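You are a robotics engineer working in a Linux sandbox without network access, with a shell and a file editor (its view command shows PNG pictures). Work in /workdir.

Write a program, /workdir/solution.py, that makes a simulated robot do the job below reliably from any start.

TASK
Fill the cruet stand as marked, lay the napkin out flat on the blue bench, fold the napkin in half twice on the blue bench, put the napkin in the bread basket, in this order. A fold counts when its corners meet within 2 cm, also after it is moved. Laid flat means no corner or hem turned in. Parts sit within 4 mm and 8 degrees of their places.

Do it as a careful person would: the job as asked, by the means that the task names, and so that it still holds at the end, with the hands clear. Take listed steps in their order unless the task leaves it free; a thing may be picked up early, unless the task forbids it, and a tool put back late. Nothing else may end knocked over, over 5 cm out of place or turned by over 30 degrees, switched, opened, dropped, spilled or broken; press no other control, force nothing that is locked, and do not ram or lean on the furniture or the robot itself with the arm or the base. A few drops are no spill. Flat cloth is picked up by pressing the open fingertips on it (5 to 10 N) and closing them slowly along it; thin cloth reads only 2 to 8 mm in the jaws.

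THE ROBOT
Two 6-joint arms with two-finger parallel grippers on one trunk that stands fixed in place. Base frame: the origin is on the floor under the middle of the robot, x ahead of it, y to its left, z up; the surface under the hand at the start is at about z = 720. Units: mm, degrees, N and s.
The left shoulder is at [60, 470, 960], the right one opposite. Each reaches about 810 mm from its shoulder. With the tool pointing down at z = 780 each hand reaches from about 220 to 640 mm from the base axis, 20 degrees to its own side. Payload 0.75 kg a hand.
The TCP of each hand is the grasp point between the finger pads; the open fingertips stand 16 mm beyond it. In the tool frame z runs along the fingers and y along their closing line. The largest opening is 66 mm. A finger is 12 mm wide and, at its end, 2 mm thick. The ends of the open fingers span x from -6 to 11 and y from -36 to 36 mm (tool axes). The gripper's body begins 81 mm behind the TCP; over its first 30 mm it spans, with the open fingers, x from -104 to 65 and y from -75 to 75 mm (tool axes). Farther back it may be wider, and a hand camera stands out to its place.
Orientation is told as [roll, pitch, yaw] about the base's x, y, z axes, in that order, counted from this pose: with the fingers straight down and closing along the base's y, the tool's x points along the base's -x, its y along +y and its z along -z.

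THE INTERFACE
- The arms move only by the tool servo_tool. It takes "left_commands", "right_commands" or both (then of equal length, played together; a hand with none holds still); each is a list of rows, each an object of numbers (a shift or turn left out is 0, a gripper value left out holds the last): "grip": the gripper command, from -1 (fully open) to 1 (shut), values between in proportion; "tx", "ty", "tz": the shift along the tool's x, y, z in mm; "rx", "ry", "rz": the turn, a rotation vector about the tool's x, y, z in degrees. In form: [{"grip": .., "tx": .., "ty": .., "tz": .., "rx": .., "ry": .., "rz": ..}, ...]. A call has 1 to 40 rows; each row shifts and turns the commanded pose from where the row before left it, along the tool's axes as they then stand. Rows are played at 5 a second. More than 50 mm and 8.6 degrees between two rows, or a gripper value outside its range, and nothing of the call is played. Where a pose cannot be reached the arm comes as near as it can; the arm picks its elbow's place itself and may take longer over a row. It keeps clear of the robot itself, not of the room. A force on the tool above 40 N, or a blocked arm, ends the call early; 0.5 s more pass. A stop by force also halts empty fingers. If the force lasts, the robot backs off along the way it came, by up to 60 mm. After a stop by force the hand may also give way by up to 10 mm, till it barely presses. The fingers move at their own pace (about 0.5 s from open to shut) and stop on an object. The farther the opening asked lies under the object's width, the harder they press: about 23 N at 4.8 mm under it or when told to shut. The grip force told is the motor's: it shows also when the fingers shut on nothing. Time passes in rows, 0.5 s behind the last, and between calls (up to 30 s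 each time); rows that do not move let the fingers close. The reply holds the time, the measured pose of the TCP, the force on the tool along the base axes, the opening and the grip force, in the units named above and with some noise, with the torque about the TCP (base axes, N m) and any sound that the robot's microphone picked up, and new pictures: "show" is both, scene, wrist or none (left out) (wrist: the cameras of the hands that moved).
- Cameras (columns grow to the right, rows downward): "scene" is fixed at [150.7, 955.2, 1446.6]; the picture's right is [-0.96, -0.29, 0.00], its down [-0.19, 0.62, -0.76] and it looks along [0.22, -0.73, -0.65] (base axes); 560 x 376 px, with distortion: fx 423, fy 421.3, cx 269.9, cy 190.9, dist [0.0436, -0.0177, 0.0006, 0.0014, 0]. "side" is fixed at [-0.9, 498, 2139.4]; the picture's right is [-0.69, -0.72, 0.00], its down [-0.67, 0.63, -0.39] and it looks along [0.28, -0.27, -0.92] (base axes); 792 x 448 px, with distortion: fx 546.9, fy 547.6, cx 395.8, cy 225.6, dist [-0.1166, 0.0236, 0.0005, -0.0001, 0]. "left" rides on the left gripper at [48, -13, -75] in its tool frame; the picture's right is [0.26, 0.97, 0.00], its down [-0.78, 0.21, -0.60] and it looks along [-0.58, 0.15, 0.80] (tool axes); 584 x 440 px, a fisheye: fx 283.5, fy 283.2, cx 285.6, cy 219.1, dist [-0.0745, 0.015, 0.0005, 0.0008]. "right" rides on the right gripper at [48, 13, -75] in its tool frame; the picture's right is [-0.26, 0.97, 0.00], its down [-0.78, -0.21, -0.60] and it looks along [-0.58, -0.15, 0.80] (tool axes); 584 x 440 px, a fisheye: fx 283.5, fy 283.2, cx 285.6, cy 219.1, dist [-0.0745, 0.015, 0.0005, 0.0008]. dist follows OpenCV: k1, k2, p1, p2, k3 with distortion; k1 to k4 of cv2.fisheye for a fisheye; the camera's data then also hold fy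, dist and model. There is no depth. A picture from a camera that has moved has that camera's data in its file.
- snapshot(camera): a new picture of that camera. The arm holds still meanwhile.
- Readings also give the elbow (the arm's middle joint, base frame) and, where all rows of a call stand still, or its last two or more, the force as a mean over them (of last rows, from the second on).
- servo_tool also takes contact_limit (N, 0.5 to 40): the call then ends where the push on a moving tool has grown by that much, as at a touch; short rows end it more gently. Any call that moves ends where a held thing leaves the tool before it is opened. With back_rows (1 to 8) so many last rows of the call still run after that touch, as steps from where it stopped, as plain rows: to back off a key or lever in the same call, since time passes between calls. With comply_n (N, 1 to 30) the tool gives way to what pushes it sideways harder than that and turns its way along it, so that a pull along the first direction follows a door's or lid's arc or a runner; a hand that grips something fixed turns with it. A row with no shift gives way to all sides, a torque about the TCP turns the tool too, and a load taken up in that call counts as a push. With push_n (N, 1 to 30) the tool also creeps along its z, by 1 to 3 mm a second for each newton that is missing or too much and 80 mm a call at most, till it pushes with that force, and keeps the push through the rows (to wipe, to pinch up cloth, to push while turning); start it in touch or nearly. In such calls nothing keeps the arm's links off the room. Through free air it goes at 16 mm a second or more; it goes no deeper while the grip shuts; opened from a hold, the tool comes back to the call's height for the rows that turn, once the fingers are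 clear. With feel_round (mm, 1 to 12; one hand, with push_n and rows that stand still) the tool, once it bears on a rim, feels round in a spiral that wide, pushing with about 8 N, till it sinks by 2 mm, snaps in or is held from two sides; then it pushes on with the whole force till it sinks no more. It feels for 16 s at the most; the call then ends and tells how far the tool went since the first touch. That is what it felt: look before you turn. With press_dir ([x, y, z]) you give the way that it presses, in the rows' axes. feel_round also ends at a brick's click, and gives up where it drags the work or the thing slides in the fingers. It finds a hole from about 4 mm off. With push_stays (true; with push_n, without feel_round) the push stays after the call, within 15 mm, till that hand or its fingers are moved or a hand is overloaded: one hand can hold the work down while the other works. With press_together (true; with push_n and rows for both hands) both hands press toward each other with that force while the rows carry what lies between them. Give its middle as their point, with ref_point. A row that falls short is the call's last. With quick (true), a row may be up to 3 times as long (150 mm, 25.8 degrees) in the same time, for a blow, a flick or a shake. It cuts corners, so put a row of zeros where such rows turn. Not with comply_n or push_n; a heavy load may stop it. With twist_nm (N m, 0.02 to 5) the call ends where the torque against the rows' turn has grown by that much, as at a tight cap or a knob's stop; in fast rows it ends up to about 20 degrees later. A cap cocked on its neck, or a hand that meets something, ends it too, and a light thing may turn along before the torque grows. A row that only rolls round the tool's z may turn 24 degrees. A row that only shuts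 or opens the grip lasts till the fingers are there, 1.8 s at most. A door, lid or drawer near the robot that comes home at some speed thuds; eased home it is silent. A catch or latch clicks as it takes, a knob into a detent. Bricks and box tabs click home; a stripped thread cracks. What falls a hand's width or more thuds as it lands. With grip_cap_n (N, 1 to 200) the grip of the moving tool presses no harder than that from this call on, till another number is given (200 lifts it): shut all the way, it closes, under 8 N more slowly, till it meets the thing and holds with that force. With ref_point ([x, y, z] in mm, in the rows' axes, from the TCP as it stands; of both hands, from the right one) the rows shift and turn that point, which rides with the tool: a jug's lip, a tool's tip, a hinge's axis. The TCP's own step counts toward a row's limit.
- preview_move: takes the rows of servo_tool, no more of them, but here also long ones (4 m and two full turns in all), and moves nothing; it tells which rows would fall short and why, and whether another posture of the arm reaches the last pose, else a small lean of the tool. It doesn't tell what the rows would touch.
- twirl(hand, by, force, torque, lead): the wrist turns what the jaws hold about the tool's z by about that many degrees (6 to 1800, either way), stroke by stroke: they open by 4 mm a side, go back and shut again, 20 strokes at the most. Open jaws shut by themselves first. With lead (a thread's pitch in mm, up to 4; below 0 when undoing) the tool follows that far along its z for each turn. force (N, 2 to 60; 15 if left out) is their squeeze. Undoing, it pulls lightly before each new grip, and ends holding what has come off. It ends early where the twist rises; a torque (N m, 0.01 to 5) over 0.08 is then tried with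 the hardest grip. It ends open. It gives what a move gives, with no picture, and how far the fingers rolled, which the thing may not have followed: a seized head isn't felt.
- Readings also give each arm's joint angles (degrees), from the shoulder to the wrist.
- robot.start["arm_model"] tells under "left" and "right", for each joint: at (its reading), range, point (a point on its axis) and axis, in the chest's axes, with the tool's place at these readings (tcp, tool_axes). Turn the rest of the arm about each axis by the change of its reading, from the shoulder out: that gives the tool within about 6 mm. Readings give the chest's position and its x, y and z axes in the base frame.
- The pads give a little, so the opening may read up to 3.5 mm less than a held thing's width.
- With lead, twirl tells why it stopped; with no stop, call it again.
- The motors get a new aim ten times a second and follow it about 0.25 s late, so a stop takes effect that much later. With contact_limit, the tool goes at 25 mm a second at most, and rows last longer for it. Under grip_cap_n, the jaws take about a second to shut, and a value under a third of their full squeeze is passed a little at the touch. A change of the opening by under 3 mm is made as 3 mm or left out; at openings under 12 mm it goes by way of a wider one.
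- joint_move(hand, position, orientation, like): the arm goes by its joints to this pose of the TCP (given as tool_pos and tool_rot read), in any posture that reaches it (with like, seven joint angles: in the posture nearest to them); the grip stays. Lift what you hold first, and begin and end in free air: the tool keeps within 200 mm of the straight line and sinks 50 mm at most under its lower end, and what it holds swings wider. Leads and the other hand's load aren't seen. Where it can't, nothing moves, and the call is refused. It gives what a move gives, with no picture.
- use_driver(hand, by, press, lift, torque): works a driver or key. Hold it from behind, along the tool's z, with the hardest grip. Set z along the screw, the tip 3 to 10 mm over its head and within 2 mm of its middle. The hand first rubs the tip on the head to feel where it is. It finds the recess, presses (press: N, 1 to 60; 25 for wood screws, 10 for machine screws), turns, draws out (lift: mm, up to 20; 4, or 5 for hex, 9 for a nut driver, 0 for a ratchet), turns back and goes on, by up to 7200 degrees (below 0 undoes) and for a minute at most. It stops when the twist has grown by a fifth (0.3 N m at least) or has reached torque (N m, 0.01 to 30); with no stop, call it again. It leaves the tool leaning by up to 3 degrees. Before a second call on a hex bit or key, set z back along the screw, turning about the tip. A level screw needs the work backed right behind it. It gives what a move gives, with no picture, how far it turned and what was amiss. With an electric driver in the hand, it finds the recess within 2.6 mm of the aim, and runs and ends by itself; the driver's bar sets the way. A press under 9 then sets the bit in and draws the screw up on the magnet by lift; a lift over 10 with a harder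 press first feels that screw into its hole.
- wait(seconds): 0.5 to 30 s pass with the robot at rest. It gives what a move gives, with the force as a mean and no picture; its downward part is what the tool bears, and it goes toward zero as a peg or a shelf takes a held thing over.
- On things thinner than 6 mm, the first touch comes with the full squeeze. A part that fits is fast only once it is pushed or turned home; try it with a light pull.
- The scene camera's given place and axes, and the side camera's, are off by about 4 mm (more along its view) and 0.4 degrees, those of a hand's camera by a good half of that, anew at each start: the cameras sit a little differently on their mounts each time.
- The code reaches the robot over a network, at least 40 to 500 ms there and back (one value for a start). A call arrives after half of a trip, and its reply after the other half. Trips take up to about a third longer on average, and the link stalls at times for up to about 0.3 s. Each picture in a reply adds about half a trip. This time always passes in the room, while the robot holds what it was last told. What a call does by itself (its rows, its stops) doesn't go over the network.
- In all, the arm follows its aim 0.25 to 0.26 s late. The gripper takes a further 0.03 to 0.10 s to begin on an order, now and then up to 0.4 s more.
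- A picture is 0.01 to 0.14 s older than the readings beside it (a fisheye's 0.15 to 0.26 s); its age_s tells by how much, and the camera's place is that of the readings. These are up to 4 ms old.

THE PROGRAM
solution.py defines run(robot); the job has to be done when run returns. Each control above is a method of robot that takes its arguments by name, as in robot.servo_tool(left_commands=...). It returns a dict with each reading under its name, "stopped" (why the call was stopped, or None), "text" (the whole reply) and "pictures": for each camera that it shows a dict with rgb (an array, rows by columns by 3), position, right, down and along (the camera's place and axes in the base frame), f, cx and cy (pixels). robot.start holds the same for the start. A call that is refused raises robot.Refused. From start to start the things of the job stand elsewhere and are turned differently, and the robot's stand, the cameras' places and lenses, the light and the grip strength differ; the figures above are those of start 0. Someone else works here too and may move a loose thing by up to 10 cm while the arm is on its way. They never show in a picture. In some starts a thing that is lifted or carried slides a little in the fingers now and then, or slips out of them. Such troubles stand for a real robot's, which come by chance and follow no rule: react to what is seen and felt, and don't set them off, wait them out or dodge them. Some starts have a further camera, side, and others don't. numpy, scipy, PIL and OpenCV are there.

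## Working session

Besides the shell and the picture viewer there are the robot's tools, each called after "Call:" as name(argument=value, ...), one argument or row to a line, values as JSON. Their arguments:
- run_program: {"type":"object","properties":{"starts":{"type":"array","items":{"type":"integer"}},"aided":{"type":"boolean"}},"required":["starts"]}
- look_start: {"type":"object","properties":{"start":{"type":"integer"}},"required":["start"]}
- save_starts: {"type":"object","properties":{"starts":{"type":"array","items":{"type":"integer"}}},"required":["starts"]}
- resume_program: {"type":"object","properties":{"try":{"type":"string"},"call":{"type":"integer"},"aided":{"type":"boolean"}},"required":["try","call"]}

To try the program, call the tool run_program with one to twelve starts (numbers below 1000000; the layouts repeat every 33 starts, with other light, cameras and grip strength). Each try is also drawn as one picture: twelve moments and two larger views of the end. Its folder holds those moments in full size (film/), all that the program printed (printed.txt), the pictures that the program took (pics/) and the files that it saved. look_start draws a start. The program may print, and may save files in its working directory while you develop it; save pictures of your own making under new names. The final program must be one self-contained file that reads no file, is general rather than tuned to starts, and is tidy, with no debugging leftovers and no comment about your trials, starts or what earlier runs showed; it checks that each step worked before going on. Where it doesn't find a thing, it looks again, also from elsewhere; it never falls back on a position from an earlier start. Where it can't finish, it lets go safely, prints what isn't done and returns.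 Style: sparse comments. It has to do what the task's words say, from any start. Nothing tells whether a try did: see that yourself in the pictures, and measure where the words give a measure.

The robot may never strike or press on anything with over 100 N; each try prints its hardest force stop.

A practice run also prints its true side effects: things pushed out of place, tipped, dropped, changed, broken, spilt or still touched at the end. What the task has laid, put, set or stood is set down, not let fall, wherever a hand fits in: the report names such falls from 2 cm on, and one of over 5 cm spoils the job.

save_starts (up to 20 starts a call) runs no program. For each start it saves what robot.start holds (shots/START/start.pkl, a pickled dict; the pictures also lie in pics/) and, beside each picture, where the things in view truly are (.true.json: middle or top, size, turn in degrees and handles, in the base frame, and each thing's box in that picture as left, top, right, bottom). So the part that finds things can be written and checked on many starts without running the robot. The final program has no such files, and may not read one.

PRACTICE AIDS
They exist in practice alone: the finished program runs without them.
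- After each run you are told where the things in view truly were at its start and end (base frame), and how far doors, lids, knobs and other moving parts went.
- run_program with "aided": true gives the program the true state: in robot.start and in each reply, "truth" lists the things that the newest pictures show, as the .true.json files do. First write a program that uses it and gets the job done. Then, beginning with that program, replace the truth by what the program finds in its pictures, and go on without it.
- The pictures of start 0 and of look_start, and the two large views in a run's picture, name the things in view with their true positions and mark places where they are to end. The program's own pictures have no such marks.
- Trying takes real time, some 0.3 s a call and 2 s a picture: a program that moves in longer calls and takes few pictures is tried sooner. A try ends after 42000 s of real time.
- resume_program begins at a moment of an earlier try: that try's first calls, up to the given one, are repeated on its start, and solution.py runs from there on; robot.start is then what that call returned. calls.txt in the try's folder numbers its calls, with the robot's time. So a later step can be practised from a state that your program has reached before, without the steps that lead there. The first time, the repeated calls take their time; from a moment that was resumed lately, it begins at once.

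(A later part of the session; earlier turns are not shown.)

```bash
cd /workdir/dev; cat parts/70_cloth.py parts/60_napkin.py
```

```text
# ---------------------------------------------------------------- handling the napkin

BITE = 45.0
INSET = 38.0
HANG = 285.0
HEM = 17.0


class Hold:
    """A pinch at a point; its fingers close along a heading, which leads into the cloth."""

    def __init__(self, arm, point, inward, yaw, pitch, width=BITE):
        self.arm, self.point, self.inward = arm, np.asarray(point, float), inward
        self.yaw, self.pitch, self.width = yaw, pitch, width
        self.spin, self.last_pitch = 0, pitch
        self.shut = self.point + width / 2 * toward(inward)

    def pose(self, xy, height=0, spin=0, pitch=None):
        yaw = self.yaw + spin
        axes = tool_axes([0, self.pitch if pitch is None else pitch, yaw])
        return tipped(at_height(xy, TOUCH_Z + height), axes, yaw)

    def carried(self, xy, height, spin=0, pitch=None):
        return leaned(self.arm, self.pose(xy, height, spin, pitch))


class Hands:
    def __init__(self, rig, survey, room):
        self.rig, self.survey, self.room = rig, survey, room
        self.shots = []

    def overview(self, arm, target):
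        line = target[:2] - arm.shoulder[:2]
        radius = np.clip(norm(line) - 200, 220, 510)
        wrist = arm.shoulder + np.r_[radius * unit(line), min(330, np.sqrt(580 ** 2 - radius ** 2))]
        return aimed(arm, wrist, at_height(target[:2] - 50 * unit(line), BENCH_Z), 0)

    def look(self, target):
        arms = self.rig.arms
        self.rig.travel({arm: [within_reach(arm, raised(arm.goal, max(0, 930 - arm.goal[2])), 3),
                               self.overview(arm, target)] for arm in arms}, 220, {arm: -1 for arm in arms})
        self.rig.wait(0.5)
        return [self.rig.look(arm) for arm in arms]

    def level_pitches(self, arm, xy, yaw, width):
        """The tilts at which both fingertips can be set on a point, the least first."""
        for pitch in sorted(range(-42, 43, 6), key=abs):
            pose = tipped(at_height(xy, TOUCH_Z), tool_axes([0, pitch, yaw]), yaw)
            if in_reach(arm, pose, 4) and self.room.clearance(arm, pose, width) > 5:
                yield pitch

    def holds(self, arm, point, inward, width=BITE, leeway=(0,), tilts=1):
        """Possible pinches at a point, with their costs, the cheapest first."""
        radial, found = heading(point - arm.shoulder[:2]), []
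        for off, flip in itertools.product(leeway, (0, 180)):
            yaw = radial + wrap(inward + off - 90 + flip - radial)
            for pitch in itertools.islice(self.level_pitches(arm, point, yaw, width), tilts):
                cost = abs(off) + 0.7 * abs(pitch) + 0.1 * abs(yaw - radial)
                found.append((cost, Hold(arm, point, inward + off, yaw, pitch, width)))
        return sorted(found, key=lambda entry: entry[0])

    def pairs(self, options):
        """Pinches for both hands that leave each other room."""
        for pair in sorted(itertools.product(*options), key=lambda pair: pair[0][0] + pair[1][0]):
            holds = [hold for _, hold in pair]
            if between_hands(self.rig.arms, [hold.pose(hold.point) for hold in holds], holds[0].width) > 14:
                yield holds

    def touch_down(self, poses, force=7):
        """Lowers the fingertips till both bear on what is under them; returns the goals that keep them so."""
        pushes = {arm: arm.give(-(force[arm] if isinstance(force, dict) else force) * UP) for arm in poses}
        goals = {arm: pose + pushes[arm] for arm, pose in poses.items()}
        for _ in range(6):
            self.rig.move({arm: [goal] for arm, goal in goals.items()}, 40, pressing=True)
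            done = True
            for arm, pose in poses.items():
                now = arm.pose()
                held, roll = now[2] - goals[arm][2], pose[3] - now[3]
                if held < -0.6 * pushes[arm][2]:
                    goals[arm][2], done = now[2] + pushes[arm][2], False
                if abs(roll) > 0.2:
                    goals[arm][3], done = goals[arm][3] + roll, False
            if done:
                break
        return goals

    def work_jaws(self, goals, inward, width):
        """Shuts or opens the jaws on the bench; the finger that lies toward inward stands still."""
        travel = max(abs(width - arm.width) for arm in goals)
        done = np.r_[np.linspace(0, 1, int(travel / 4.5) + 2)[1:], 1, 1]
        paths, grips = {}, {}
        for arm, goal in goals.items():
            closing = tool_axes(goal[3:])[:, 1]
            shift = closing * np.sign(closing[:2] @ inward[arm]) * (arm.width - width) / 2
            paths[arm] = goal + done[:, None] * np.r_[shift, 0, 0, 0]
            grips[arm] = arm.grip + done * (grip_for(width) - arm.grip)
        self.rig.play(paths, grips, pressing=True)

    def unload(self, arms):
        self.rig.play({arm: [raised(arm.pose(), rise) for rise in (-2, 1, 1, 1, 3)] for arm in arms}, pressing=True)

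    def pinch(self, poses, inward, width):
        """Presses the open fingertips on the cloth and gathers it between them."""
        rig = self.rig
        rig.travel({arm: [within_reach(arm, raised(pose, 180) + [0, 40 * arm.side, 0, 0, 0, 0], 4), raised(pose, 60)]
                    for arm, pose in poses.items()}, 220, {arm: grip_for(width) for arm in poses})
        rig.travel({arm: [raised(pose, 12)] for arm, pose in poses.items()}, 90)
        rig.settle(list(poses), 1.5, 3)
        goals = self.touch_down(poses)
        print("touch", [(tip_of(arm.pose()) - tip_of(pose)).round(1) for arm, pose in poses.items()])
        self.work_jaws(goals, inward, 0)
        self.unload(poses)
        print("pinch", [(arm.width, tip_of(arm.pose()).round(1)) for arm in poses])

    def fits(self, route, width=4):
        arms = self.rig.arms
        return all(all(map(in_reach, arms, poses, (3, 3))) and between_hands(arms, poses, width) > 10
                   and min(map(self.room.clearance, arms, poses, (width, width))) > 4 for poses in route)

    def carry(self, route, speed=150, **options):
        return self.rig.move(dict(zip(self.rig.arms, zip(*route))), speed, **options)

    def bar(self, holds, middle, span, height, across=90, share=1):
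        """Poses for both hands with their fingertips on a level line, by that share turned for laying."""
        return [hold.carried(np.asarray(middle) + hold.arm.side * span / 2 * toward(across), height, share * hold.spin,
                             hold.pitch + share * (hold.last_pitch - hold.pitch)) for hold in holds]

    def lay_route(self, holds, span, way):
        """From hanging to lying; it drags the hem a little where it first touches."""
        bar = lambda x, height: self.bar(holds, [x, self.middle], span, height)
        for last in range(575, 500, -15) if way > 0 else range(275, 340, 10):
            pitches = [next(self.level_pitches(hold.arm, [last, self.middle + hold.arm.side * span / 2],
                                               hold.yaw + hold.spin, 25), None) for hold in holds]
            if None in pitches:
                continue
            for hold, pitch in zip(holds, pitches):
                hold.last_pitch = pitch
            for first in range(215, 260, 15) if way > 0 else range(625, 540, -15):
                route = [bar(first, HANG + 15), bar(first + way * 70, HANG - 28), bar(last, 10)]
                if self.fits(route):
                    return route
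        return None

    def plan_spread(self, corners, way):
        arms = self.rig.arms
        options = [self.holds(arm, corner.tip + INSET * toward(corner.inward), corner.inward,
                              leeway=(0, 15, -15, 30, -30, 45, -45))[:6] for arm, corner in zip(arms, corners)]
        for holds in self.pairs(options):
            for hold, corner in zip(holds, corners):
                hold.spin = wrap(90 + 90 * way + hold.arm.side * way * 45 - corner.inward)
            if not self.lay_route(holds, 250, way):
                continue
            line, middle = holds[0].shut - holds[1].shut, (holds[0].shut + holds[1].shut) / 2
            route = [self.bar(holds, middle + f * ([420, self.middle] - middle), norm(line) - 6 * f, 60 + 280 * f,
                              heading(line) + f * wrap(90 - heading(line)), f) for f in np.linspace(0, 1, 5)]
            if self.fits(route):
                return holds, route
        return None

    def stretch(self, holds, span):
        arms = self.rig.arms
        for want in np.arange(span + 6, 345, 12):
            stopped = self.carry([self.bar(holds, [420, self.middle], want, 340)], 60, pressing=True)
            span = norm(tip_of(arms[0].pose()) - tip_of(arms[1].pose()))
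            if stopped or want - span > 5:
                break
        print("span", span.round(), want.round(), [arm.width for arm in arms])
        return span - 2

    def spread(self, holds, route, way):
        rig, arms = self.rig, self.rig.arms
        self.pinch({hold.arm: hold.pose(hold.point) for hold in holds},
                   {hold.arm: toward(hold.inward) for hold in holds}, BITE)
        self.carry(route[:1], 90)
        if min(arm.width for arm in arms) < 1.2:
            raise Unfinished("miss")
        self.carry(route[1:])
        span = self.stretch(holds, norm(holds[0].shut - holds[1].shut))
        lay = self.lay_route(holds, span, way)
        self.carry([[raised(pose, 20) for pose in lay[0]], lay[0]])
        rig.settle(arms, 4, 2)
        self.debug("start")
        self.carry(lay[1:], 120)
        self.debug("laid")
        goals = self.touch_down({arm: raised(pose, -10) for arm, pose in zip(arms, lay[-1])}, 4)
        self.work_jaws(goals, {hold.arm: toward(hold.inward + hold.spin) for hold in holds}, BITE + 4)
        rig.travel({arm: [within_reach(arm, raised(arm.pose(), 70), 3)] for arm in arms})

    def touches(self, arm, points, beside=None):
        """Ways to lead the shut fingertips through points on the bench, the most upright first."""
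        radial, found = heading(np.mean(points, 0) - arm.shoulder[:2]), []
        leans = [np.zeros(3)] + [np.r_[tilt * toward(radial + 90 + way), 0]
                                 for tilt in (10, 20, 30, 40) for way in range(0, 360, 45)]
        for yaw in radial + np.array([0, 45, -45, 90, -90, 135, -135]):
            route, cost = [], 0.1 * abs(yaw - radial)
            for xy in points:
                for lean in leans:
                    pose = tipped(at_height(xy, TOUCH_Z), turn(lean) @ tool_axes([0, 0, yaw]), yaw)
                    if in_reach(arm, pose, 4) and self.room.clearance(arm, pose, 4) > 5 and (
                            beside is None or between_hands((arm, self.rig.other(arm)), (pose, beside), 4) > 15):
                        route.append(pose)
                        cost += norm(lean) / len(points)
                        break
            if len(route) == len(points):
                found.append((cost, np.array(route)))
        return sorted(found, key=lambda entry: entry[0])

    def bear_down(self, poses, forces):
        """Sets shut fingertips on the bench; returns by how much each goal lies off its pose."""
        rig = self.rig
        rig.travel({arm: [within_reach(arm, raised(pose, 130) + [0, 40 * arm.side, 0, 0, 0, 0], 4), raised(pose, 14)]
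                    for arm, pose in poses.items()},
                   200, {arm: 1 for arm in poses})
        rig.settle(list(poses), 3, 2)
        goals = self.touch_down(poses, forces)
        return {arm: goals[arm] - pose for arm, pose in poses.items()}

    def stroke(self, tracks, force=4):
        """Draws the cloth along the bench under shut fingertips, through each hand's points."""
        rig = self.rig
        routes = {arm: self.touches(arm, points)[0][1] for arm, points in tracks.items()}
        offsets = self.bear_down({arm: route[0] for arm, route in routes.items()}, force)
        starts = {arm: tip_of(arm.pose()) - tip_of(route[0]) for arm, route in routes.items()}
        rig.move({arm: route[1:] + offsets[arm] for arm, route in routes.items()}, 50, pressing=True)
        for _ in range(2):
            lags = {arm: (tip_of(route[-1]) + starts[arm] - tip_of(arm.pose()))[:2] for arm, route in routes.items()}
            print("lags", list(lags.values()))
            if max(map(norm, lags.values())) > 2:
                rig.move({arm: [arm.goal + np.r_[np.clip(lags[arm], -5, 5), 0, 0, 0, 0]] for arm in routes}, 50, pressing=True)
        self.unload(routes)
        rig.travel({arm: [within_reach(arm, raised(arm.pose(), 70), 3)] for arm in routes})

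    def free(self, middle, across, length, depth, margin=3):
        """Whether a rectangle of bench is clear; its length runs along across."""
        local = box_surface((-length / 2, length / 2), (-depth / 2, depth / 2), (0, 0), 20)
        points = local @ about_z(across).T + at_height(middle, BENCH_Z + 10)
        return self.room.gap(points).min() > margin and points[:, 0].min() > self.room.front

    def fold_route(self, holds, end, across, ahead, drag):
        """Lifts a ridge till both halves hang, and lays them down behind it."""
        line, middle = holds[0].point - holds[1].point, (holds[0].point + holds[1].point) / 2
        span, hang = norm(line), SIDE / 2 - holds[0].width / 2
        start = end - (hang + drag) * ahead
        if not self.free((start + end) / 2 + 10 * ahead, across, span + 2 * HEM, hang + drag + 20):
            return None
        for hold in holds:
            hold.spin = across - heading(line)
        bar = lambda at, height, share=1: self.bar(holds, at, span, height, across - (1 - share) * holds[0].spin, share)
        route = [bar(middle, 50, 0), bar(middle, hang + 45, 0)]
        route += [bar(middle + f * (start - middle), hang + 45, f) for f in (0.25, 0.5, 0.75, 1)]
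        route += [bar(start, hang + 18), bar(start + (drag + 20) * ahead, hang - 25), bar(end - 10 * ahead, 20), bar(end, 8)]
        route += [bar(end + 25 * ahead, 11), bar(end + 25 * ahead, 70)]
        return route if self.fits(route[::-1][:2], 22) and self.fits(route[::-1][2:]) else None

    def plan_fold(self, points, width, places):
        line = heading(points[0] - points[1])
        options = [self.holds(arm, point, line + 90, width, tilts=9) for arm, point in zip(self.rig.arms, points)]
        pairs, kinds = [], set()
        for holds in self.pairs(options):
            kind = tuple(round(hold.yaw) for hold in holds)
            if kind not in kinds:
                kinds.add(kind)
                pairs.append(holds)
        for place, holds in itertools.product(places, pairs):
            route = self.fold_route(holds, *place)
            if route:
                print("fold", place, [(round(h.yaw), h.pitch) for h in holds])
                return holds, route
        return None

    def fold(self, holds, route):
        rig, arms = self.rig, self.rig.arms
        self.pinch({hold.arm: hold.pose(hold.point) for hold in holds}, {arm: np.zeros(2) for arm in arms}, holds[0].width)
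        self.carry(route[:2], 80)
        print([arm.width for arm in arms])
        self.carry(route[2:7], 120)
        rig.settle(arms, 3, 2)
        self.debug("start")
        self.carry(route[7:10], 90)
        self.debug("laid")
        rig.set_grip({arm: grip_for(22) for arm in arms}, 2)
        rig.travel(dict(zip(arms, zip(*route[10:]))), 80)

    def first_places(self):
        places = [(abs(side) + 0.5 * abs(x - 400) + 3 * tilt + 2 * (60 - drag) + 0.3 * abs(self.middle + side), x, side, tilt, far, drag)
                  for x in range(370, 461, 15) for side in range(-60, 91, 15) for tilt in (5, 15, 25, 35) for far in (1, -1)
                  for drag in (60, 40, 25)]
        for _, x, side, tilt, far, drag in sorted(places):
            across = 90 - far * (90 - tilt)
            ahead = toward(90 + far * tilt)
            yield np.array([x, self.middle + side]) + 60 * ahead, across, ahead, drag

    def second_places(self):
        for drag, x, y in itertools.product((60, 40), (290, 305), (0, -20, 20, -40, 40, -60, 60)):
            yield np.array([x, np.clip(0, self.middle - 45, self.middle + 45) + y]), 90, toward(180), drag


# ---------------------------------------------------------------- seeing the napkin

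SIDE = 326.0
CHECK = 32.0


def hues(rgb):
    """Redness against green, and warmth against blue."""
    r, g, b = np.moveaxis(rgb, -1, 0) + 4
    return (r - g) / (r + g), (r - b) / (r + b), (g - b) / (g + b)


def spread_out(values, known, sigma):
    """Fills a raster from its known cells."""
    known = known.astype(np.float32)
    blur = lambda image: cv2.GaussianBlur(image, (0, 0), sigma)
    return (blur(values * known) + 1e-3 * np.median(values[known > 0])) / (blur(known) + 1e-3)


def cloth_in(view, grid, room, z):
    """For each cell: whether this picture shows cloth there, and whether it shows the cell at all."""
    points = at_height(grid.points, z)
    pixels = view.project(points)
    rgb = sample(smooth(view, 0.5), pixels)
    hidden = blind(view, 4)
    paint_hull(hidden, view, on_stand(room.calibration.stand, box_surface((-85, 85), (-70, 70), (-28, 0), 200)))
    for xy, steps in room.posts.values():
        paint_hull(hidden, view, np.vstack([at_height(xy[:2] + (r + 3) * circle(12)[:, :2], h)
                                            for r, top in steps for h in (BENCH_Z, top)]))
    shown = (sample(hidden, pixels, 1) == 0) & (points[..., 0] < room.ledge - 4)
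    red, warm, yellow = hues(rgb)
    checks = shown & (red > 0.24) & (yellow < 0.4 * red) & (rgb[..., 0] > 45)
    checks = cv2.morphologyEx(checks.astype(np.uint8), cv2.MORPH_OPEN, disc(2 / grid.step))
    if checks.sum() * grid.step ** 2 < 200:
        return np.zeros(grid.shape, bool), shown, red
    distance = ndimage.distance_transform_edt(checks == 0) * grid.step
    near = shown & (distance < 18) & (warm > -0.08)
    whites = near & (red < np.percentile(red[near], 25))
    white, tint = np.median(warm[whites]), np.median(yellow[whites])
    bench = spread_out(warm, shown & (distance > 30) & (warm < white - 0.03), 12 / grid.step)
    cloth = shown & (distance < 45) & (warm > (white + bench) / 2) & (yellow < tint + 0.06 + 0.3 * np.maximum(red, 0))
    return cloth, shown, red


class Corner:
    """A tip of the outline; trueness tells how well it and its checks match a flat corner of the napkin."""

    def __init__(self, napkin, index):
        outline = napkin.outline
        self.tip = outline[index]
        near = napkin.inner[norm(napkin.inner - self.tip) < 55]
        self.inward = heading(near.mean(0) - self.tip)
        self.opening = len(near) * 9 / (np.pi * 55 ** 2) * 360
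        fits = [self.match(napkin, self.inward + turned) for turned in range(-16, 17, 4)]
        self.trueness, point, inward = max(fits, key=lambda fit: fit[0])
        if self.trueness > 0.55:
            self.tip, self.inward = point, inward

    def match(self, napkin, inward):
        axes = np.array([toward(inward - 45), toward(inward + 45)])
        steps = np.arange(-27, 80, 2.0)
        points = self.tip + np.stack(np.meshgrid(steps, steps, indexing="ij"), -1) @ axes
        cloth, red = (napkin.grid.read(image, points) for image in (napkin.mask.astype(np.float32), napkin.red))
        u, v = np.meshgrid(*[np.arange(-15, 64, 2.0)] * 2, indexing="ij")
        inside = ((u > 0) & (v > 0)).astype(np.float32)
        total = lambda image, weight: cv2.matchTemplate(image, weight.astype(np.float32), cv2.TM_CCORR)
        wrong = (inside.sum() - total(cloth, inside) + total(cloth, 1 - inside)) / inside.sum()
        spread = np.sqrt(np.maximum(total(red ** 2, inside) - total(red, inside) ** 2 / inside.sum(), 1e-3))
        checks = sum(np.abs(total(red, unit((inside * np.sin(2 * np.pi * w / CHECK)).ravel()).reshape(u.shape)))
                     for w in (u, v)) / spread / np.sqrt(2)
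        score = checks - 2 * wrong
        cell = np.array(np.unravel_index(np.argmax(score), score.shape))
        return score.max(), self.tip + (2 * cell - 12) @ axes, inward


class Napkin:
    """The napkin's outline on the bench, from pictures taken at different places."""

    def __init__(self, views, room, z=BENCH_Z + 3):
        self.grid = grid = Grid((150, -480), (780, 520), 1.0)
        self.views = views
        masks, shown, reds = map(np.array, zip(*(cloth_in(view, grid, room, z) for view in views)))
        mask = (masks.any(0) & (masks | ~shown).all(0)).astype(np.uint8)
        mask = cv2.morphologyEx(cv2.morphologyEx(mask, cv2.MORPH_CLOSE, disc(2)), cv2.MORPH_OPEN, disc(2))
        contours = cv2.findContours(mask, cv2.RETR_EXTERNAL, cv2.CHAIN_APPROX_NONE)[0]
        self.area = max(map(cv2.contourArea, contours), default=0)
        if self.area:
            contour = max(contours, key=cv2.contourArea)
            self.mask = cv2.drawContours(np.zeros_like(mask), [contour], 0, 1, -1)
            self.outline = grid.point(contour[:, 0, ::-1])
            self.inner = grid.points[::3, ::3][self.mask[::3, ::3] > 0]
            self.middle = self.inner.mean(0)
            nearness = shown / np.array([norm(at_height(grid.points, z) - view.position) ** 6 for view in views])
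            self.red = ((reds * nearness).sum(0) / (nearness.sum(0) + 1e-30)).astype(np.float32)

    def corners(self):
        kernel = disc(28).astype(np.float32)
        filled = self.grid.read(cv2.filter2D(self.mask.astype(np.float32), -1, kernel / kernel.sum()), self.outline)
        tips = (filled < 0.42) & (filled <= ndimage.minimum_filter1d(filled, 61, mode="wrap"))
        return [Corner(self, index) for index in np.flatnonzero(tips & ~np.roll(tips, 1))]
```

```bash
cd /workdir/dev; cat parts/20_stand.py parts/50_survey.py; cat devkit.py; cat x_stow.py; cat last.sh
```

```text
# ---------------------------------------------------------------- seeing: edges and masks

def finger_outline(width, sign):
    """Cross-sections of one finger in the tool frame."""
    levels = [(16, -2, 10, 2), (0, -3, 12, 8), (-25, -9, 18, 15), (-50, -15, 27, 22), (-72, -28, 25, 24)]
    return [np.array([[x, sign * (width / 2 + y), z] for x in (x0, x1) for y in (-1, thick)], float)
            for z, x0, x1, thick in levels]


def paint_hull(mask, view, points):
    pixels = np.clip(view.project(points), -2000, 2000)
    cv2.fillConvexPoly(mask, cv2.convexHull(np.round(pixels).astype(np.int32)), 1)


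def blind(view, margin=6):
    """Where a picture shows the hand's own fingers, or nothing."""
    mask = np.zeros(view.rgb.shape[:2], np.uint8)
    if view.arm:
        position, axes = view.tool
        for sign in (1, -1):
            sections = finger_outline(view.width, sign)
            for a, b in zip(sections, sections[1:]):
                steps = np.linspace(a, b, 4)
                for k in range(3):
                    paint_hull(mask, view, steps[k:k + 2].reshape(-1, 3) @ axes.T + position)
        mask[norm(np.stack(np.indices(mask.shape)[::-1], -1) - view.middle) > view.focal[0]] = 1
        mask[int(view.middle[1] + 0.62 * view.focal[1]):] = 1
        mask = cv2.dilate(mask, disc(margin))
    mask[:2] = mask[-2:] = mask[:, :2] = mask[:, -2:] = 1
    return mask


def edge_normals(view, points, tangents, outward, pose=None):
    pixels = view.project(points, pose)
    along = view.project(points + 0.5 * tangents, pose) - pixels
    normals = unit(along[..., ::-1] * [1, -1])
    side = np.sum(normals * (view.project(points + 0.5 * outward, pose) - pixels), -1)
    return pixels, normals * np.sign(side)[..., None]


def nearest_edges(image, pixels, normals, reach, strength):
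    """The strongest step near each pixel along its normal; strength turns colour steps into a number."""
    offsets = np.arange(-reach - 1, reach + 1.01, 0.5)
    values = sample(image, pixels[:, None] + normals[:, None] * offsets[:, None])
    steps, offsets = strength(values[:, :-2] - values[:, 2:]), offsets[1:-1]
    best = np.argmax((steps * np.exp(-0.5 * (offsets / reach) ** 2))[:, 1:-1], 1) + 1
    a, b, c = (steps[np.arange(len(best)), best + k] for k in (-1, 0, 1))
    shift = offsets[best] + 0.5 * np.clip(0.5 * (a - c) / np.minimum(a - 2 * b + c, -1e-6), -1, 1)
    return pixels + normals * shift[:, None], b


def smooth(view, sigma=0.7):
    return cv2.GaussianBlur(view.rgb.astype(np.float32), (0, 0), sigma)


def circle(count):
    angles = np.linspace(0, 2 * np.pi, count, endpoint=False)
    return np.stack([np.cos(angles), np.sin(angles), np.zeros(count)], -1)


# ---------------------------------------------------------------- the cruet stand

STAND_HALF = np.array([85.0, 70.0])
STAND_TOP = BENCH_Z + 28
WELL_FLOOR = BENCH_Z + 7
HANDLE = np.array([0.0, 28.0])
HANDLE_TOP = BENCH_Z + 156
# The wells as they are marked, with the lettering upright: OLIO, ACETO; SALE, STECCHINI, PEPE.
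WELLS = {"oil flask": (-43, 28, 26), "vinegar flask": (43, 28, 26),
         "salt shaker": (-56, -36, 18), "toothpick pot": (0, -36, 18), "pepper shaker": (56, -36, 18)}


def stand_edges():
    points, normals = [], []
    for x, y, radius in WELLS.values():
        ring = circle(int(radius * 1.3))
        points.append([x, y, 0] + radius * ring)
        normals.append(-ring)
    wells = sum(map(len, points))
    for axis, sign in itertools.product((0, 1), (1, -1)):
        side = np.zeros((30, 3))
        side[:, 1 - axis] = np.linspace(-0.92, 0.92, 30) * STAND_HALF[1 - axis]
        side[:, axis] = sign * STAND_HALF[axis]
        points.append(side)
        normals.append(np.tile(sign * np.eye(3)[axis], (30, 1)))
    points = np.vstack(points)
    return points, np.vstack(normals), np.arange(len(points)) < wells


def on_stand(stand, points):
    """From the stand's frame, whose origin is the middle of its top, to the base frame."""
    return np.asarray(points, float) @ about_z(stand[2]).T + [stand[0], stand[1], STAND_TOP]


def stand_pattern(yaw, step):
    reach = int(125 / step)
    local = (np.stack(np.indices((2 * reach + 1,) * 2), -1) - reach) * step @ about_z(yaw)[:2, :2]
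    outside = (np.abs(local) - STAND_HALF).max(-1)
    pattern = (outside < 0).astype(np.float32)
    for x, y, radius in WELLS.values():
        pattern[norm(local - [x, y]) < radius] = 0.35
    weight = (outside < 14).astype(np.float32)
    return pattern, weight


def stand_guesses(view, around=None, hidden=None):
    """Likely [x, y, yaw] of the stand in one picture, best first."""
    step = 3.0
    grid = Grid((30, -250), (820, 820), step) if around is None else Grid(around[:2] - 175, around[:2] + 175, step)
    pixels = view.project(at_height(grid.points, STAND_TOP))
    wood = sample(smooth(view) @ np.float32([0.8, 0.5, -0.55]), pixels)
    seen = (sample(blind(view) if hidden is None else hidden, pixels, 1) == 0).astype(np.float32)
    guesses = []
    for yaw in np.arange(0, 360, 6.0) if around is None else around[2] + np.arange(-9, 10, 3):
        pattern, weight = stand_pattern(yaw, step)
        n, f, ff, t, tt, ft = (cv2.matchTemplate(a, b * weight, cv2.TM_CCORR) for a, b in [
            (seen, 1), (wood * seen, 1), (wood ** 2 * seen, 1),
            (seen, pattern), (seen, pattern ** 2), (wood * seen, pattern)])
        n = np.maximum(n, 1)
        spread = np.maximum(ff - f * f / n, 100 * n) * np.maximum(tt - t * t / n, 0.05 * n)
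        score = (ft - f * t / n) / np.sqrt(spread) * np.minimum(1, n / weight.sum() + 0.3)
        cell = np.unravel_index(np.argmax(score), score.shape)
        guesses.append((score[cell], np.r_[grid.point(np.array(cell) + len(pattern) // 2), yaw]))
    guesses.sort(key=lambda guess: -guess[0])
    kept = []
    for score, guess in guesses:
        if score > 0.35 and all(abs(wrap(guess[2] - other[2])) > 30 for other in kept):
            kept.append(guess)
    return kept[:3]


class Sighting:
    """A camera's pose in the stand's frame, fitted to the edges of the stand's top."""

    def __init__(self, view, stand, hidden=None, reaches=(8, 6, 4, 3, 2, 2)):
        self.view = view
        hidden = blind(view) if hidden is None else hidden
        points, normals, in_well = stand_edges()
        image = smooth(view)
        channels = np.where(in_well[:, None], [0.45, 0.55, 0.0], [1.0, 0.2, -0.4])
        position = about_z(-stand[2]) @ (view.position - on_stand(stand, np.zeros(3)))
        axes = about_z(-stand[2]) @ view.axes
        prior = np.array([80, 80, 80, 40, 40, 40, 4.0])
        fit = np.zeros(7)
        self.count = self.share = 0

        def pose(x):
            return position + x[:3], turn(x[3:6]) @ axes

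        for reach in reaches:
            pixels, across = edge_normals(view, points, np.cross(normals, UP), normals, pose(fit))
            found, step = nearest_edges(image, pixels, across, reach, lambda d: np.einsum("nkc,nc->nk", d, channels))
            shown = sample(hidden, pixels, 1) == 0
            good = shown & (step > 3)
            if good.sum() < 40:
                return

            def misfit(x):
                gaps = np.sum((view.project(points[good], pose(x)) - found[good]) * across[good], 1)
                return np.r_[gaps + x[6], x / prior]

            result = least_squares(misfit, fit, loss="cauchy", f_scale=reach / 6, max_nfev=12)
            fit = result.x
        close = np.abs(result.fun[:-7]) < 0.7
        self.count = int(close.sum())
        self.share = min((close & (in_well[good] == kind)).sum() / max((shown & (in_well == kind)).sum(), 12)
                         for kind in (True, False))
        self.position, self.axes = pose(fit)
        spread = np.linalg.inv(result.jac.T @ result.jac)[:6, :6] * 0.45 ** 2
        self.whiten = np.linalg.inv(np.linalg.cholesky(spread + np.diag([0.3] * 3 + [0.06] * 3) ** 2))

    def sure(self):
        return self.count >= 70 and self.share > 0.55

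    def stand(self):
        """Where the stand is by this picture alone."""
        axes = self.view.axes @ self.axes.T
        middle = self.view.on_plane(self.view.project(np.zeros(3), (self.position, self.axes)), STAND_TOP)
        return np.r_[middle[:2], heading(axes[:, 0])]

    def misfit(self, errors, stand):
        position, axes = self.view.pose_with(errors)
        back = about_z(-stand[2])
        return self.whiten @ np.r_[back @ (position - on_stand(stand, np.zeros(3))) - self.position,
                                   turn_of(back @ axes @ self.axes.T)]


def sight_stand(view, around=None, hidden=None):
    """Looks for the stand near where it was, then anywhere."""
    for guesses in ([lambda: [around], lambda: stand_guesses(view, around, hidden)] if around is not None else []) + [
            lambda: stand_guesses(view, None, hidden)]:
        sightings = [sighting for sighting in (Sighting(view, guess, hidden) for guess in guesses()) if sighting.sure()]
        if sightings:
            return max(sightings, key=lambda sighting: sighting.count)
    return None


class Calibration:
    """Fits the arms' joint zeros and camera mounts, and the stand's place, to all sightings of the stand."""

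    PRIOR = np.array([2, 1, 1, 4, 3, 4, 1.8, 1.8, 1.8, 0.25, 0.25, 0.25, 8, 8, 3])

    def __init__(self, arms):
        self.arms, self.sightings, self.places = arms, [], []

    @property
    def stand(self):
        return self.places[-1] if self.places else None

    def add(self, sighting):
        """Returns whether the stand turned out to have been moved."""
        known = sum(old.view.arm is sighting.view.arm for old, _ in self.sightings)
        seen = sighting.stand()
        limits = (6, 2.5) if known >= 5 else (30, 6) if known >= 2 else (90, 15)
        same = [norm(seen[:2] - place[:2]) < limits[0] and abs(wrap(seen[2] - place[2])) < limits[1]
                for place in self.places]
        moved = not any(same[-1:])
        if moved and len(same) > 1 and same[-2]:
            self.places.pop()
            self.sightings = [entry for entry in self.sightings if entry[1] < len(self.places)]
        elif moved:
            self.places.append(seen)
        self.sightings.append((sighting, len(self.places) - 1))
        self.solve()
        return moved

    def solve(self):
        state = np.r_[np.concatenate([arm.errors for arm in self.arms]), np.ravel(self.places)]
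        prior = np.r_[np.tile(self.PRIOR ** -2.0, 2), np.zeros(len(state) - 30)]
        for again in range(3):
            matrix, slope = np.diag(prior + 1e-6), prior * state
            for sighting, place in self.sightings:
                used = np.r_[15 * self.arms.index(sighting.view.arm) + np.arange(15), 30 + 3 * place + np.arange(3)]
                x = state[used]
                misfit = sighting.misfit(x[:15], x[15:])
                if not hasattr(sighting, "slopes") or np.abs(sighting.at - x).max() > 1:
                    sighting.at = x
                    sighting.slopes = np.array([sighting.misfit(y[:15], y[15:]) - misfit
                                                for y in x + 0.01 * np.eye(18)]).T / 0.01
                weight = 1 / (1 + misfit @ misfit / 25) if again or sighting is not self.sightings[-1][0] else 1
                matrix[np.ix_(used, used)] += weight * sighting.slopes.T @ sighting.slopes
                slope[used] += weight * sighting.slopes.T @ misfit
            state = state - np.linalg.solve(matrix, slope)
        for k, arm in enumerate(self.arms):
            arm.errors = state[15 * k:15 * k + 15]
            arm.goal = arm.pose()
        self.places = list(state[30:].reshape(-1, 3))


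# ---------------------------------------------------------------- looking around

def camera_on_tool(arm):
    """The hand camera's place, and the middle of its free field of view, in the tool frame."""
    return np.array([48.0, -13.0 * arm.side, -75.0]), unit([-0.2, 0.05 * arm.side, 0.98])


def viewpoint(arm, target, yaw, slant, distance):
    """The pose from which the hand's camera sees the target along a ray that leans toward yaw."""
    place, ray = camera_on_tool(arm)
    angles = np.array([0.0, 11.5 - slant, yaw])
    return np.r_[np.asarray(target) - tool_axes(angles) @ (place + distance * ray), angles]


def aimed(arm, wrist, target, roll):
    """The pose with the wrist at this point and the camera on the target, rolled about its line of sight."""
    place, axes = camera_on_tool(arm)[0] + [0, 0, arm.hand], TOOL_DOWN
    for _ in range(8):
        line = unit(target - wrist - axes @ place)
        yaw = heading((target - wrist)[:2])
        level = about_z(yaw) @ about_y(11.5 - np.degrees(np.arctan2(line[:2] @ toward(yaw), -line[2])))
        axes = turn(roll * line) @ level @ TOOL_DOWN
    return np.r_[wrist + arm.hand * axes[:, 2], tool_angles(axes)]


def in_reach(arm, poses, spare=8):
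    return all(arm.posture(pose)[1] > spare for pose in np.atleast_2d(poses))


class Survey:
    def __init__(self, rig):
        self.rig, self.calibration = rig, Calibration(rig.arms)

    def parking(self, arm):
        return np.array([380, arm.side * 520, 1080, 0, 0, 0.0])

    def go(self, arm, pose, floor=930):
        """To a pose high over the bench, rising first where the hand is low."""
        route = [pose]
        if arm.goal[2] < min(floor, pose[2]) - 5:
            route.insert(0, within_reach(arm, raised(arm.goal, min(floor, pose[2]) - arm.goal[2])))
        self.rig.travel({arm: route}, speed=220)

    def park(self, arm):
        self.go(arm, self.parking(arm))

    def see(self, arm, pose):
        self.go(arm, pose)
        return self.rig.look(arm)

    def see_stand(self, view, hidden=None):
        sighting = sight_stand(view, self.calibration.stand, hidden)
        if sighting:
            self.calibration.add(sighting)
        return sighting

    def find_stand(self):
        left = self.rig.left
        for x, y in [(320, 330), (320, 130), (320, 530), (500, 330), (500, 130), (500, 530)]:
            view = self.see(left, viewpoint(left, [x, y, STAND_TOP], 0, 11.5 + (x - 320) / 12, 400))
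            if self.see_stand(view):
                return view
        raise Unfinished("the cruet stand was not found")

    def calibrate(self, arm, poses, wanted):
        """Sees the stand in several postures."""
        views, seen = [], 0
        for pose in poses:
            if seen < wanted and in_reach(arm, pose, 8):
                views.append(self.see(arm, pose))
                seen += self.see_stand(views[-1]) is not None
        if seen < 4:
            raise Unfinished("the %s hand could not see the cruet stand" % arm.name)
        return views

    def middle(self):
        return on_stand(self.calibration.stand, np.zeros(3))

    def near_poses(self, arm):
        for yaw, slant, distance in [(80, 30, 300), (140, 15, 280), (20, 0, 270), (-60, 35, 320), (-120, 25, 300),
                                     (-170, 35, 380), (-90, 5, 270), (-30, 20, 300), (40, 20, 300)]:
            options = [viewpoint(arm, self.middle(), yaw, slant + more, distance + farther)
                       for farther in range(0, 301, 30) for more in (0, 8, 16, 24, -10)]
            yield from [pose for pose in options if in_reach(arm, pose, 15) and pose[2] > 915 and pose[0] > 215][:1]

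    def far_poses(self, arm):
        for azimuth, radius, z, roll in [(62, 540, 1130, 0), (68, 560, 1080, 40), (52, 560, 1090, 30),
                                         (45, 550, 1080, -25), (55, 500, 1170, -45), (66, 560, 1070, -30),
                                         (66, 500, 1200, 20), (56, 570, 1060, 0), (60, 530, 1140, 45)]:
            wrist = np.r_[arm.shoulder[:2] + radius * toward(azimuth), z]
            yield aimed(arm, wrist, self.middle(), roll)

    def calibrate_both(self):
        left, right = self.rig.arms
        self.park(right)
        views = [self.find_stand()]
        self.park(left)
        self.calibrate(right, self.far_poses(right), 6)
        self.park(right)
        return views + self.calibrate(left, self.near_poses(left), 7)

    def sweep(self):
        """Pictures of the bench around the stand."""
        left, views = self.rig.left, []
        for x, across, yaw in [(400, 160, 30), (560, 130, 0), (620, -130, -15), (450, -170, -45)]:
            target = [x, self.calibration.stand[1] + across, BENCH_Z]
            pose = viewpoint(left, target, yaw, 28, 400)
            views.append(self.see(left, within_reach(left, np.r_[max(pose[0], 290), pose[1:]])))
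        return views


def within_reach(arm, pose, spare=10):
    """The pose, drawn toward the shoulder as far as needed."""
    inward = np.r_[unit(arm.shoulder[:2] - pose[:2]), np.zeros(4)]
    for back in range(0, 300, 10):
        if in_reach(arm, pose + back * inward, spare):
            return pose + back * inward
    return pose
import pickle, numpy as np, cv2, copy
import sol
from sol import *
np.set_printoptions(suppress=True,linewidth=200,precision=1)
def T(r): return {t['name']+('_top' if 'top' in t else ''):t for t in r.get('truth',[])}
def save(name,obj): pickle.dump(obj,open(name,'wb'))
def png(name,im): cv2.imwrite(name,np.ascontiguousarray(im[...,::-1]) if im.ndim==3 else im)
def inside(P,stand,Tr):
    t=Tr['cruet stand']; P=np.array(P,float)
    return (P-[*t['centre'][:2],0])@about_z(stand[2]-t['yaw']).T+[*stand[:2],0]
LOG=[]
def watch(g,limit=8):
    play=g.play
    def p(paths,grips=None,pressing=False,**k):
        st=play(paths,grips,pressing,**k)
        for a,path in paths.items():
            e=a.pose()-path[-1]; LOG.append((a.name,len(path),st,pressing or bool(k),e))
            if not st and not k and not pressing and (norm(e[:3])>limit or norm(e[3:])>5): print('OFF',a.name,g.reply['time_s'],path[-1],e,round(a.posture(path[-1])[1]))
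        return st
    g.play=p
def strip(g):
    g.robot=None; g.__dict__.pop('play',None); g.__dict__.pop('look',None); g.reply=None
def keep(g,S,name='state.pkl',**more):
    """state for resume_program"""
    d=dict(g.__dict__); 
    for k in ('robot','play','look','reply'): d.pop(k,None)
    sg=S.calibration.sightings
    for s,_ in sg: s.view.rgb=s.view.rgb[:1,:1]
    save(name,dict(rig=d,cal=S.calibration,**more))
def back(robot,path,cls=None):
    d=pickle.load(open(path if '/' in path[:1] else '/workdir/runs/%s/state.pkl'%path,'rb'))
    g=Rig.__new__(Rig); g.__dict__.update(d['rig']); g.robot=robot
    S=(cls or Survey)(g); S.calibration=d['cal']; g.wait(0.5); watch(g)
    for a in g.arms:
        if not hasattr(a,'command'): a.assume(a.__dict__.pop('drag'))
    return g,S,d
def tru(g):
    """all truth via a fixed camera"""
    out={}
    for c in g.fixed: out.update(T(g.robot.snapshot(camera=c)))
    return out
class Nap:
    def __init__(s,g,S,T0): s.g,s.S,s.T0=g,S,T0
    def __call__(s,tag=None):
        t=T(s.g.robot.snapshot(camera='side' if 'side' in s.g.fixed else 'scene')).get('napkin') or tru(s.g).get('napkin')
        if not t: print(tag,'not in view'); return None
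        oc=inside(t['own_corners'],s.S.calibration.stand,s.T0); s.t=t
        if tag: print(tag,oc.round().astype(int).tolist(),t['lies_open'],t['top_z'],{k:v for k,v in t.items() if k not in('box','centre','corners','lies_open','name','own_corners','top_z')} or '')
        return oc
def setup(robot,path):
    g,S,d=back(robot,path); T0=d['T0']; C=S.calibration
    room=Room(C); b=inside(T0['bread basket']['centre'],C.stand,T0); room.basket=np.r_[b[:2],C.stand[2]-T0['cruet stand']['yaw']]; room.ledge=b[0]+85+262
    return g,S,T0,room,Nap(g,S,T0)
def orth(v,grid,z=722):
    px=v.project(at_height(grid.points,z)); return sample(v.rgb,px), sample(blind(v),px,1)==0
def topview(views,oc=None,low=(190,-130),high=(700,330),step=1.0,z=722):
    """x up, y left; the mean of the views"""
    grid=Grid(low,high,step); acc=0; w=1e-6
    for v in views:
        im,ok=orth(v,grid,z); acc=acc+im*ok[...,None].astype(float); w=w+ok
    im=(acc/w[...,None]).astype(np.uint8)
    f=lambda p:tuple(int(round(k)) for k in (np.array(grid.shape)-1-grid.cell(np.array(p,float)))[::-1])
    im=np.ascontiguousarray(im[::-1,::-1])
    for x in range(200,701,100): cv2.putText(im,str(x),(0,f([x,0])[1]+4),0,.4,(255,255,0),1)
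    for y in range(-300,401,100): cv2.putText(im,str(y),(f([0,y])[0]-10,10),0,.4,(255,255,0),1)
    for x in range(200,701,50):
        for y in range(-300,401,50): cv2.circle(im,f([x,y]),1,(255,255,0),-1)
    if oc is not None:
        for k,p in enumerate(oc): cv2.circle(im,f(p),3,(0,255,0),1); cv2.putText(im,str(k),f(p),0,.5,(0,255,0),1)
    return im
def draw(N,oc=None,low=(190,-150),high=(700,350),marks=(),view=None):
    im=topview(N.views if view is None else [N.views[view]],oc,low,high)
    f=lambda p:np.round(np.array([high[1]-1-p[1],high[0]-1-p[0]])).astype(np.int32)
    if N.area: cv2.polylines(im,[np.array([f(p) for p in N.outline])],True,(0,0,0),1)
    if N.area:
        for c in N.corners:
            cv2.line(im,tuple(map(int,f(c.tip))),tuple(map(int,f(c.tip+38*toward(c.inward)))),(255,0,255),2)
            cv2.putText(im,'%d/%d'%(100*c.trueness,c.opening),tuple(map(int,f(c.tip-22*toward(c.inward))+[-22,4])),0,.45,(255,255,255),1)
    for p in marks: cv2.drawMarker(im,tuple(map(int,f(p))),(255,0,255),cv2.MARKER_CROSS,12,2)
    return im
def offline(run):
    import glob
    d=pickle.load(open(glob.glob('/workdir/runs/%s*/state.pkl'%run)[0],'rb')); C=d['cal']; T0=d['T0']
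    room=Room(C); b=inside(T0['bread basket']['centre'],C.stand,T0); room.basket=np.r_[b[:2],C.stand[2]-T0['cruet stand']['yaw']]; room.ledge=b[0]+85+262
    return room,pickle.load(open(glob.glob('/workdir/runs/%s*/log.pkl'%run)[0],'rb'))
def dry(run):
    import glob
    d=pickle.load(open(glob.glob('/workdir/runs/%s*/state.pkl'%run)[0],'rb')); g=Rig.__new__(Rig); g.__dict__.update(d['rig'])
    S=Survey(g); S.calibration=C=d['cal']; T0=d['T0']
    room=Room(C); b=inside(T0['bread basket']['centre'],C.stand,T0); room.basket=np.r_[b[:2],C.stand[2]-T0['cruet stand']['yaw']]; room.ledge=b[0]+85+262
    return g,S,room
class Shots:
    """numbered pictures + a log of views with the true corners"""
    def __init__(s,g,H,room,nap): s.g,s.H,s.room,s.nap,s.k,s.log=g,H,room,nap,0,[]; H.debug=s.debug; s.pics=()
    def put(s,im): png('top%02d.png'%s.k,im); s.k+=1
    def debug(s,tag):
        s.nap(tag)
        if tag in s.pics: s.put(s.g.look('scene').rgb)
    def __call__(s,target=None,tag='free'):
        V=s.H.look(np.array([400,s.H.middle] if target is None else target,float)); oc=s.nap(tag); N=Napkin(V,s.room)
        m=s.H.middle; s.put(draw(N,oc,(180,m-230),(660,m+230),view=int(m<0 or 1))); s.log.append(dict(views=V,oc=oc)); save('log.pkl',s.log); return N,oc
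def gaps(oc): return {(i,j):(oc[i]-oc[j]).round().astype(int).tolist() for i in range(4) for j in range(i) if norm(oc[i]-oc[j])<80}
def shear(oc):
    a=(oc[0]-oc[1]+oc[3]-oc[2])[:2]; b=(oc[2]-oc[1]+oc[3]-oc[0])[:2]; return round(90-np.degrees(np.arccos(unit(a)@unit(b))),1),round(norm(a)/2),round(norm(b)/2)
import sys; sys.path.insert(0,'/workdir/dev')
from devkit import *
def run(robot):
    g,S,T0,room,nap=setup(robot,'041_start0'); L,R=g.arms; H=Hands(g,S,room); k=0
    W=52
    d=toward(180); xy=np.array([436-W/2,-36.])
    c,pose=H.pinch_poses(R,xy,180,W,(0,))[0]
    pose=tipped(tip_of(pose),turn([0,np.degrees(3/W),0])@tool_axes(pose[3:]),pose[5])
    g.travel({L:[S.parking(L)],R:[raised(pose,150)]},220); g.travel({R:[raised(pose,50)]})
    H.pinch({R:pose},{R:d},W)
    at=lambda xy,h:leaning(R,np.r_[xy,720+h],pose[5])
    here=xy+W/2*d; b=room.basket[:2]; e=toward(135)
    g.move({R:[at(here,25)]},60); print(R.width); nap('up')
    g.move({R:[at(here+40*e,100),at(here+80*e,235)]},100); print(R.width); nap('high')
    end=b+[90-42,-90+24]
    g.move({R:[at(b+95*e,235)]},130); g.wait(1); png('top0.png',g.look('scene').rgb)
    g.move({R:[at(b+95*e,200),at(b+35*e,160),at(end,26)]},90); g.wait(0.5); print(R.width); nap('over')
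    H.floor[R]+=6
    goals=H.touch_down({R:at(end,13)},3)
    f=np.linspace(0,1,5)[1:]
    g.play({R:[goals[R]+np.r_[-x*12*d,0,0,0,0] for x in f]},{R:1+f*(grip_for(28)-1)},pressing=True)
    g.travel({R:[at(end-12*d,70)]},80); g.wait(.5); nap('free'); png('top1.png',g.look(R).rgb)
    p=end+12*d
    g.travel({R:[at(p,70),at(p,25)]},80,{R:1}); g.settle([R],2,2)
    goals=H.touch_down({R:at(p,13)},4); f=np.linspace(0,1,11)[1:]
    g.play({R:[goals[R]+np.r_[-x*31*d,0,0,0,0] for x in f]},{R:1+f*(grip_for(62)-1)},pressing=True)
    g.travel({R:[raised(R.pose(),60)]}); g.wait(.5); nap('spread'); png('top2.png',g.look(R).rgb)
    S.go(R,H.overview(R,room.basket)); g.wait(0.5); v=g.look(R); oc=nap('free')
    png('top3.png',topview([v],oc,(190,-400),(560,0),z=730))
#!/bin/sh
cd /workdir; r=$(ls runs | tail -1); date +%T; echo $r; tail -1 runs/$r/calls.txt
cd dev; python3 - "$r" "${1:-3}" "${2:-1}" <<'P'
import sys,glob,cv2
from common import sheet
f=sorted(glob.glob('/workdir/runs/%s/top*.png'%sys.argv[1]))
sheet([cv2.imread(x)[...,::-1] for x in f],min(len(f),int(sys.argv[2])),'o.png',float(sys.argv[3]))
P
```

```bash
cd /workdir; dev/last.sh 2 0.9; cat runs/052_start0/printed.txt | tail -30; cat runs/052_start0/calls.txt | tail -40 | cut -c1-100
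```

```text
20:13:12
052_start0
404 546.0 s snapshot
lags [array([3.1, 5.2]), array([-2.3, -1.9])]
lags [array([-0.9,  0. ]), array([ 0.6, -0. ])]
free [[616, -89, 722], [292, -67, 725], [300, 256, 725], [627, 229, 721]] 0.97 733.0 
(np.float64(-2.5), 326, 321)
fold (array([424.8, 142.8]), 5, array([-0.1,  1. ]), 60) [(-92, 0), (88, 0)]
touch [array([ 0. , -0.2,  2.1]), array([0.9, 0.8, 0.8])]
pinch [(2.5, array([463.7, 232. , 727.6])), (1.9, array([453.8, -64.9, 726.6]))]
[2.5, 1.9]
start [[272, -55, 727], [283, -49, 737], [602, -8, 734], [589, -16, 741]] 0.12 894.0 
laid [[265, -1, 724], [269, 25, 728], [593, 20, 721], [581, 19, 721]] 0.45 752.0 
free [[264, 1, 725], [270, 27, 728], [593, 20, 721], [581, 19, 721]] 0.48 742.0 
{(1, 0): [6, 26, 3], (3, 2): [-12, -1, 0]}
365 493.2 s wait
366 493.3 s snapshot
367 493.4 s snapshot
368 493.5 s snapshot
369 494.5 s wait
370 496.6 s servo_tool
371 497.3 s servo_tool
372 498.5 s servo_tool
373 499.4 s servo_tool
374 500.2 s servo_tool
375 501.8 s servo_tool
376 502.9 s servo_tool
377 505.8 s servo_tool
378 506.8 s wait
379 506.9 s snapshot
380 506.9 s snapshot
381 507.0 s snapshot
382 512.0 s servo_tool
383 513.2 s servo_tool
384 513.9 s servo_tool
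385 514.7 s servo_tool
386 515.5 s servo_tool
387 516.6 s servo_tool
388 517.4 s servo_tool
389 524.3 s servo_tool
390 525.9 s servo_tool
391 528.6 s servo_tool
392 532.6 s servo_tool
393 532.6 s snapshot
394 532.7 s snapshot
395 532.8 s snapshot
396 536.4 s servo_tool
397 536.5 s snapshot
398 538.0 s servo_tool
399 539.8 s servo_tool
400 544.8 s servo_tool
401 545.8 s wait
402 545.9 s snapshot
403 545.9 s snapshot
404 546.0 s snapshot
```

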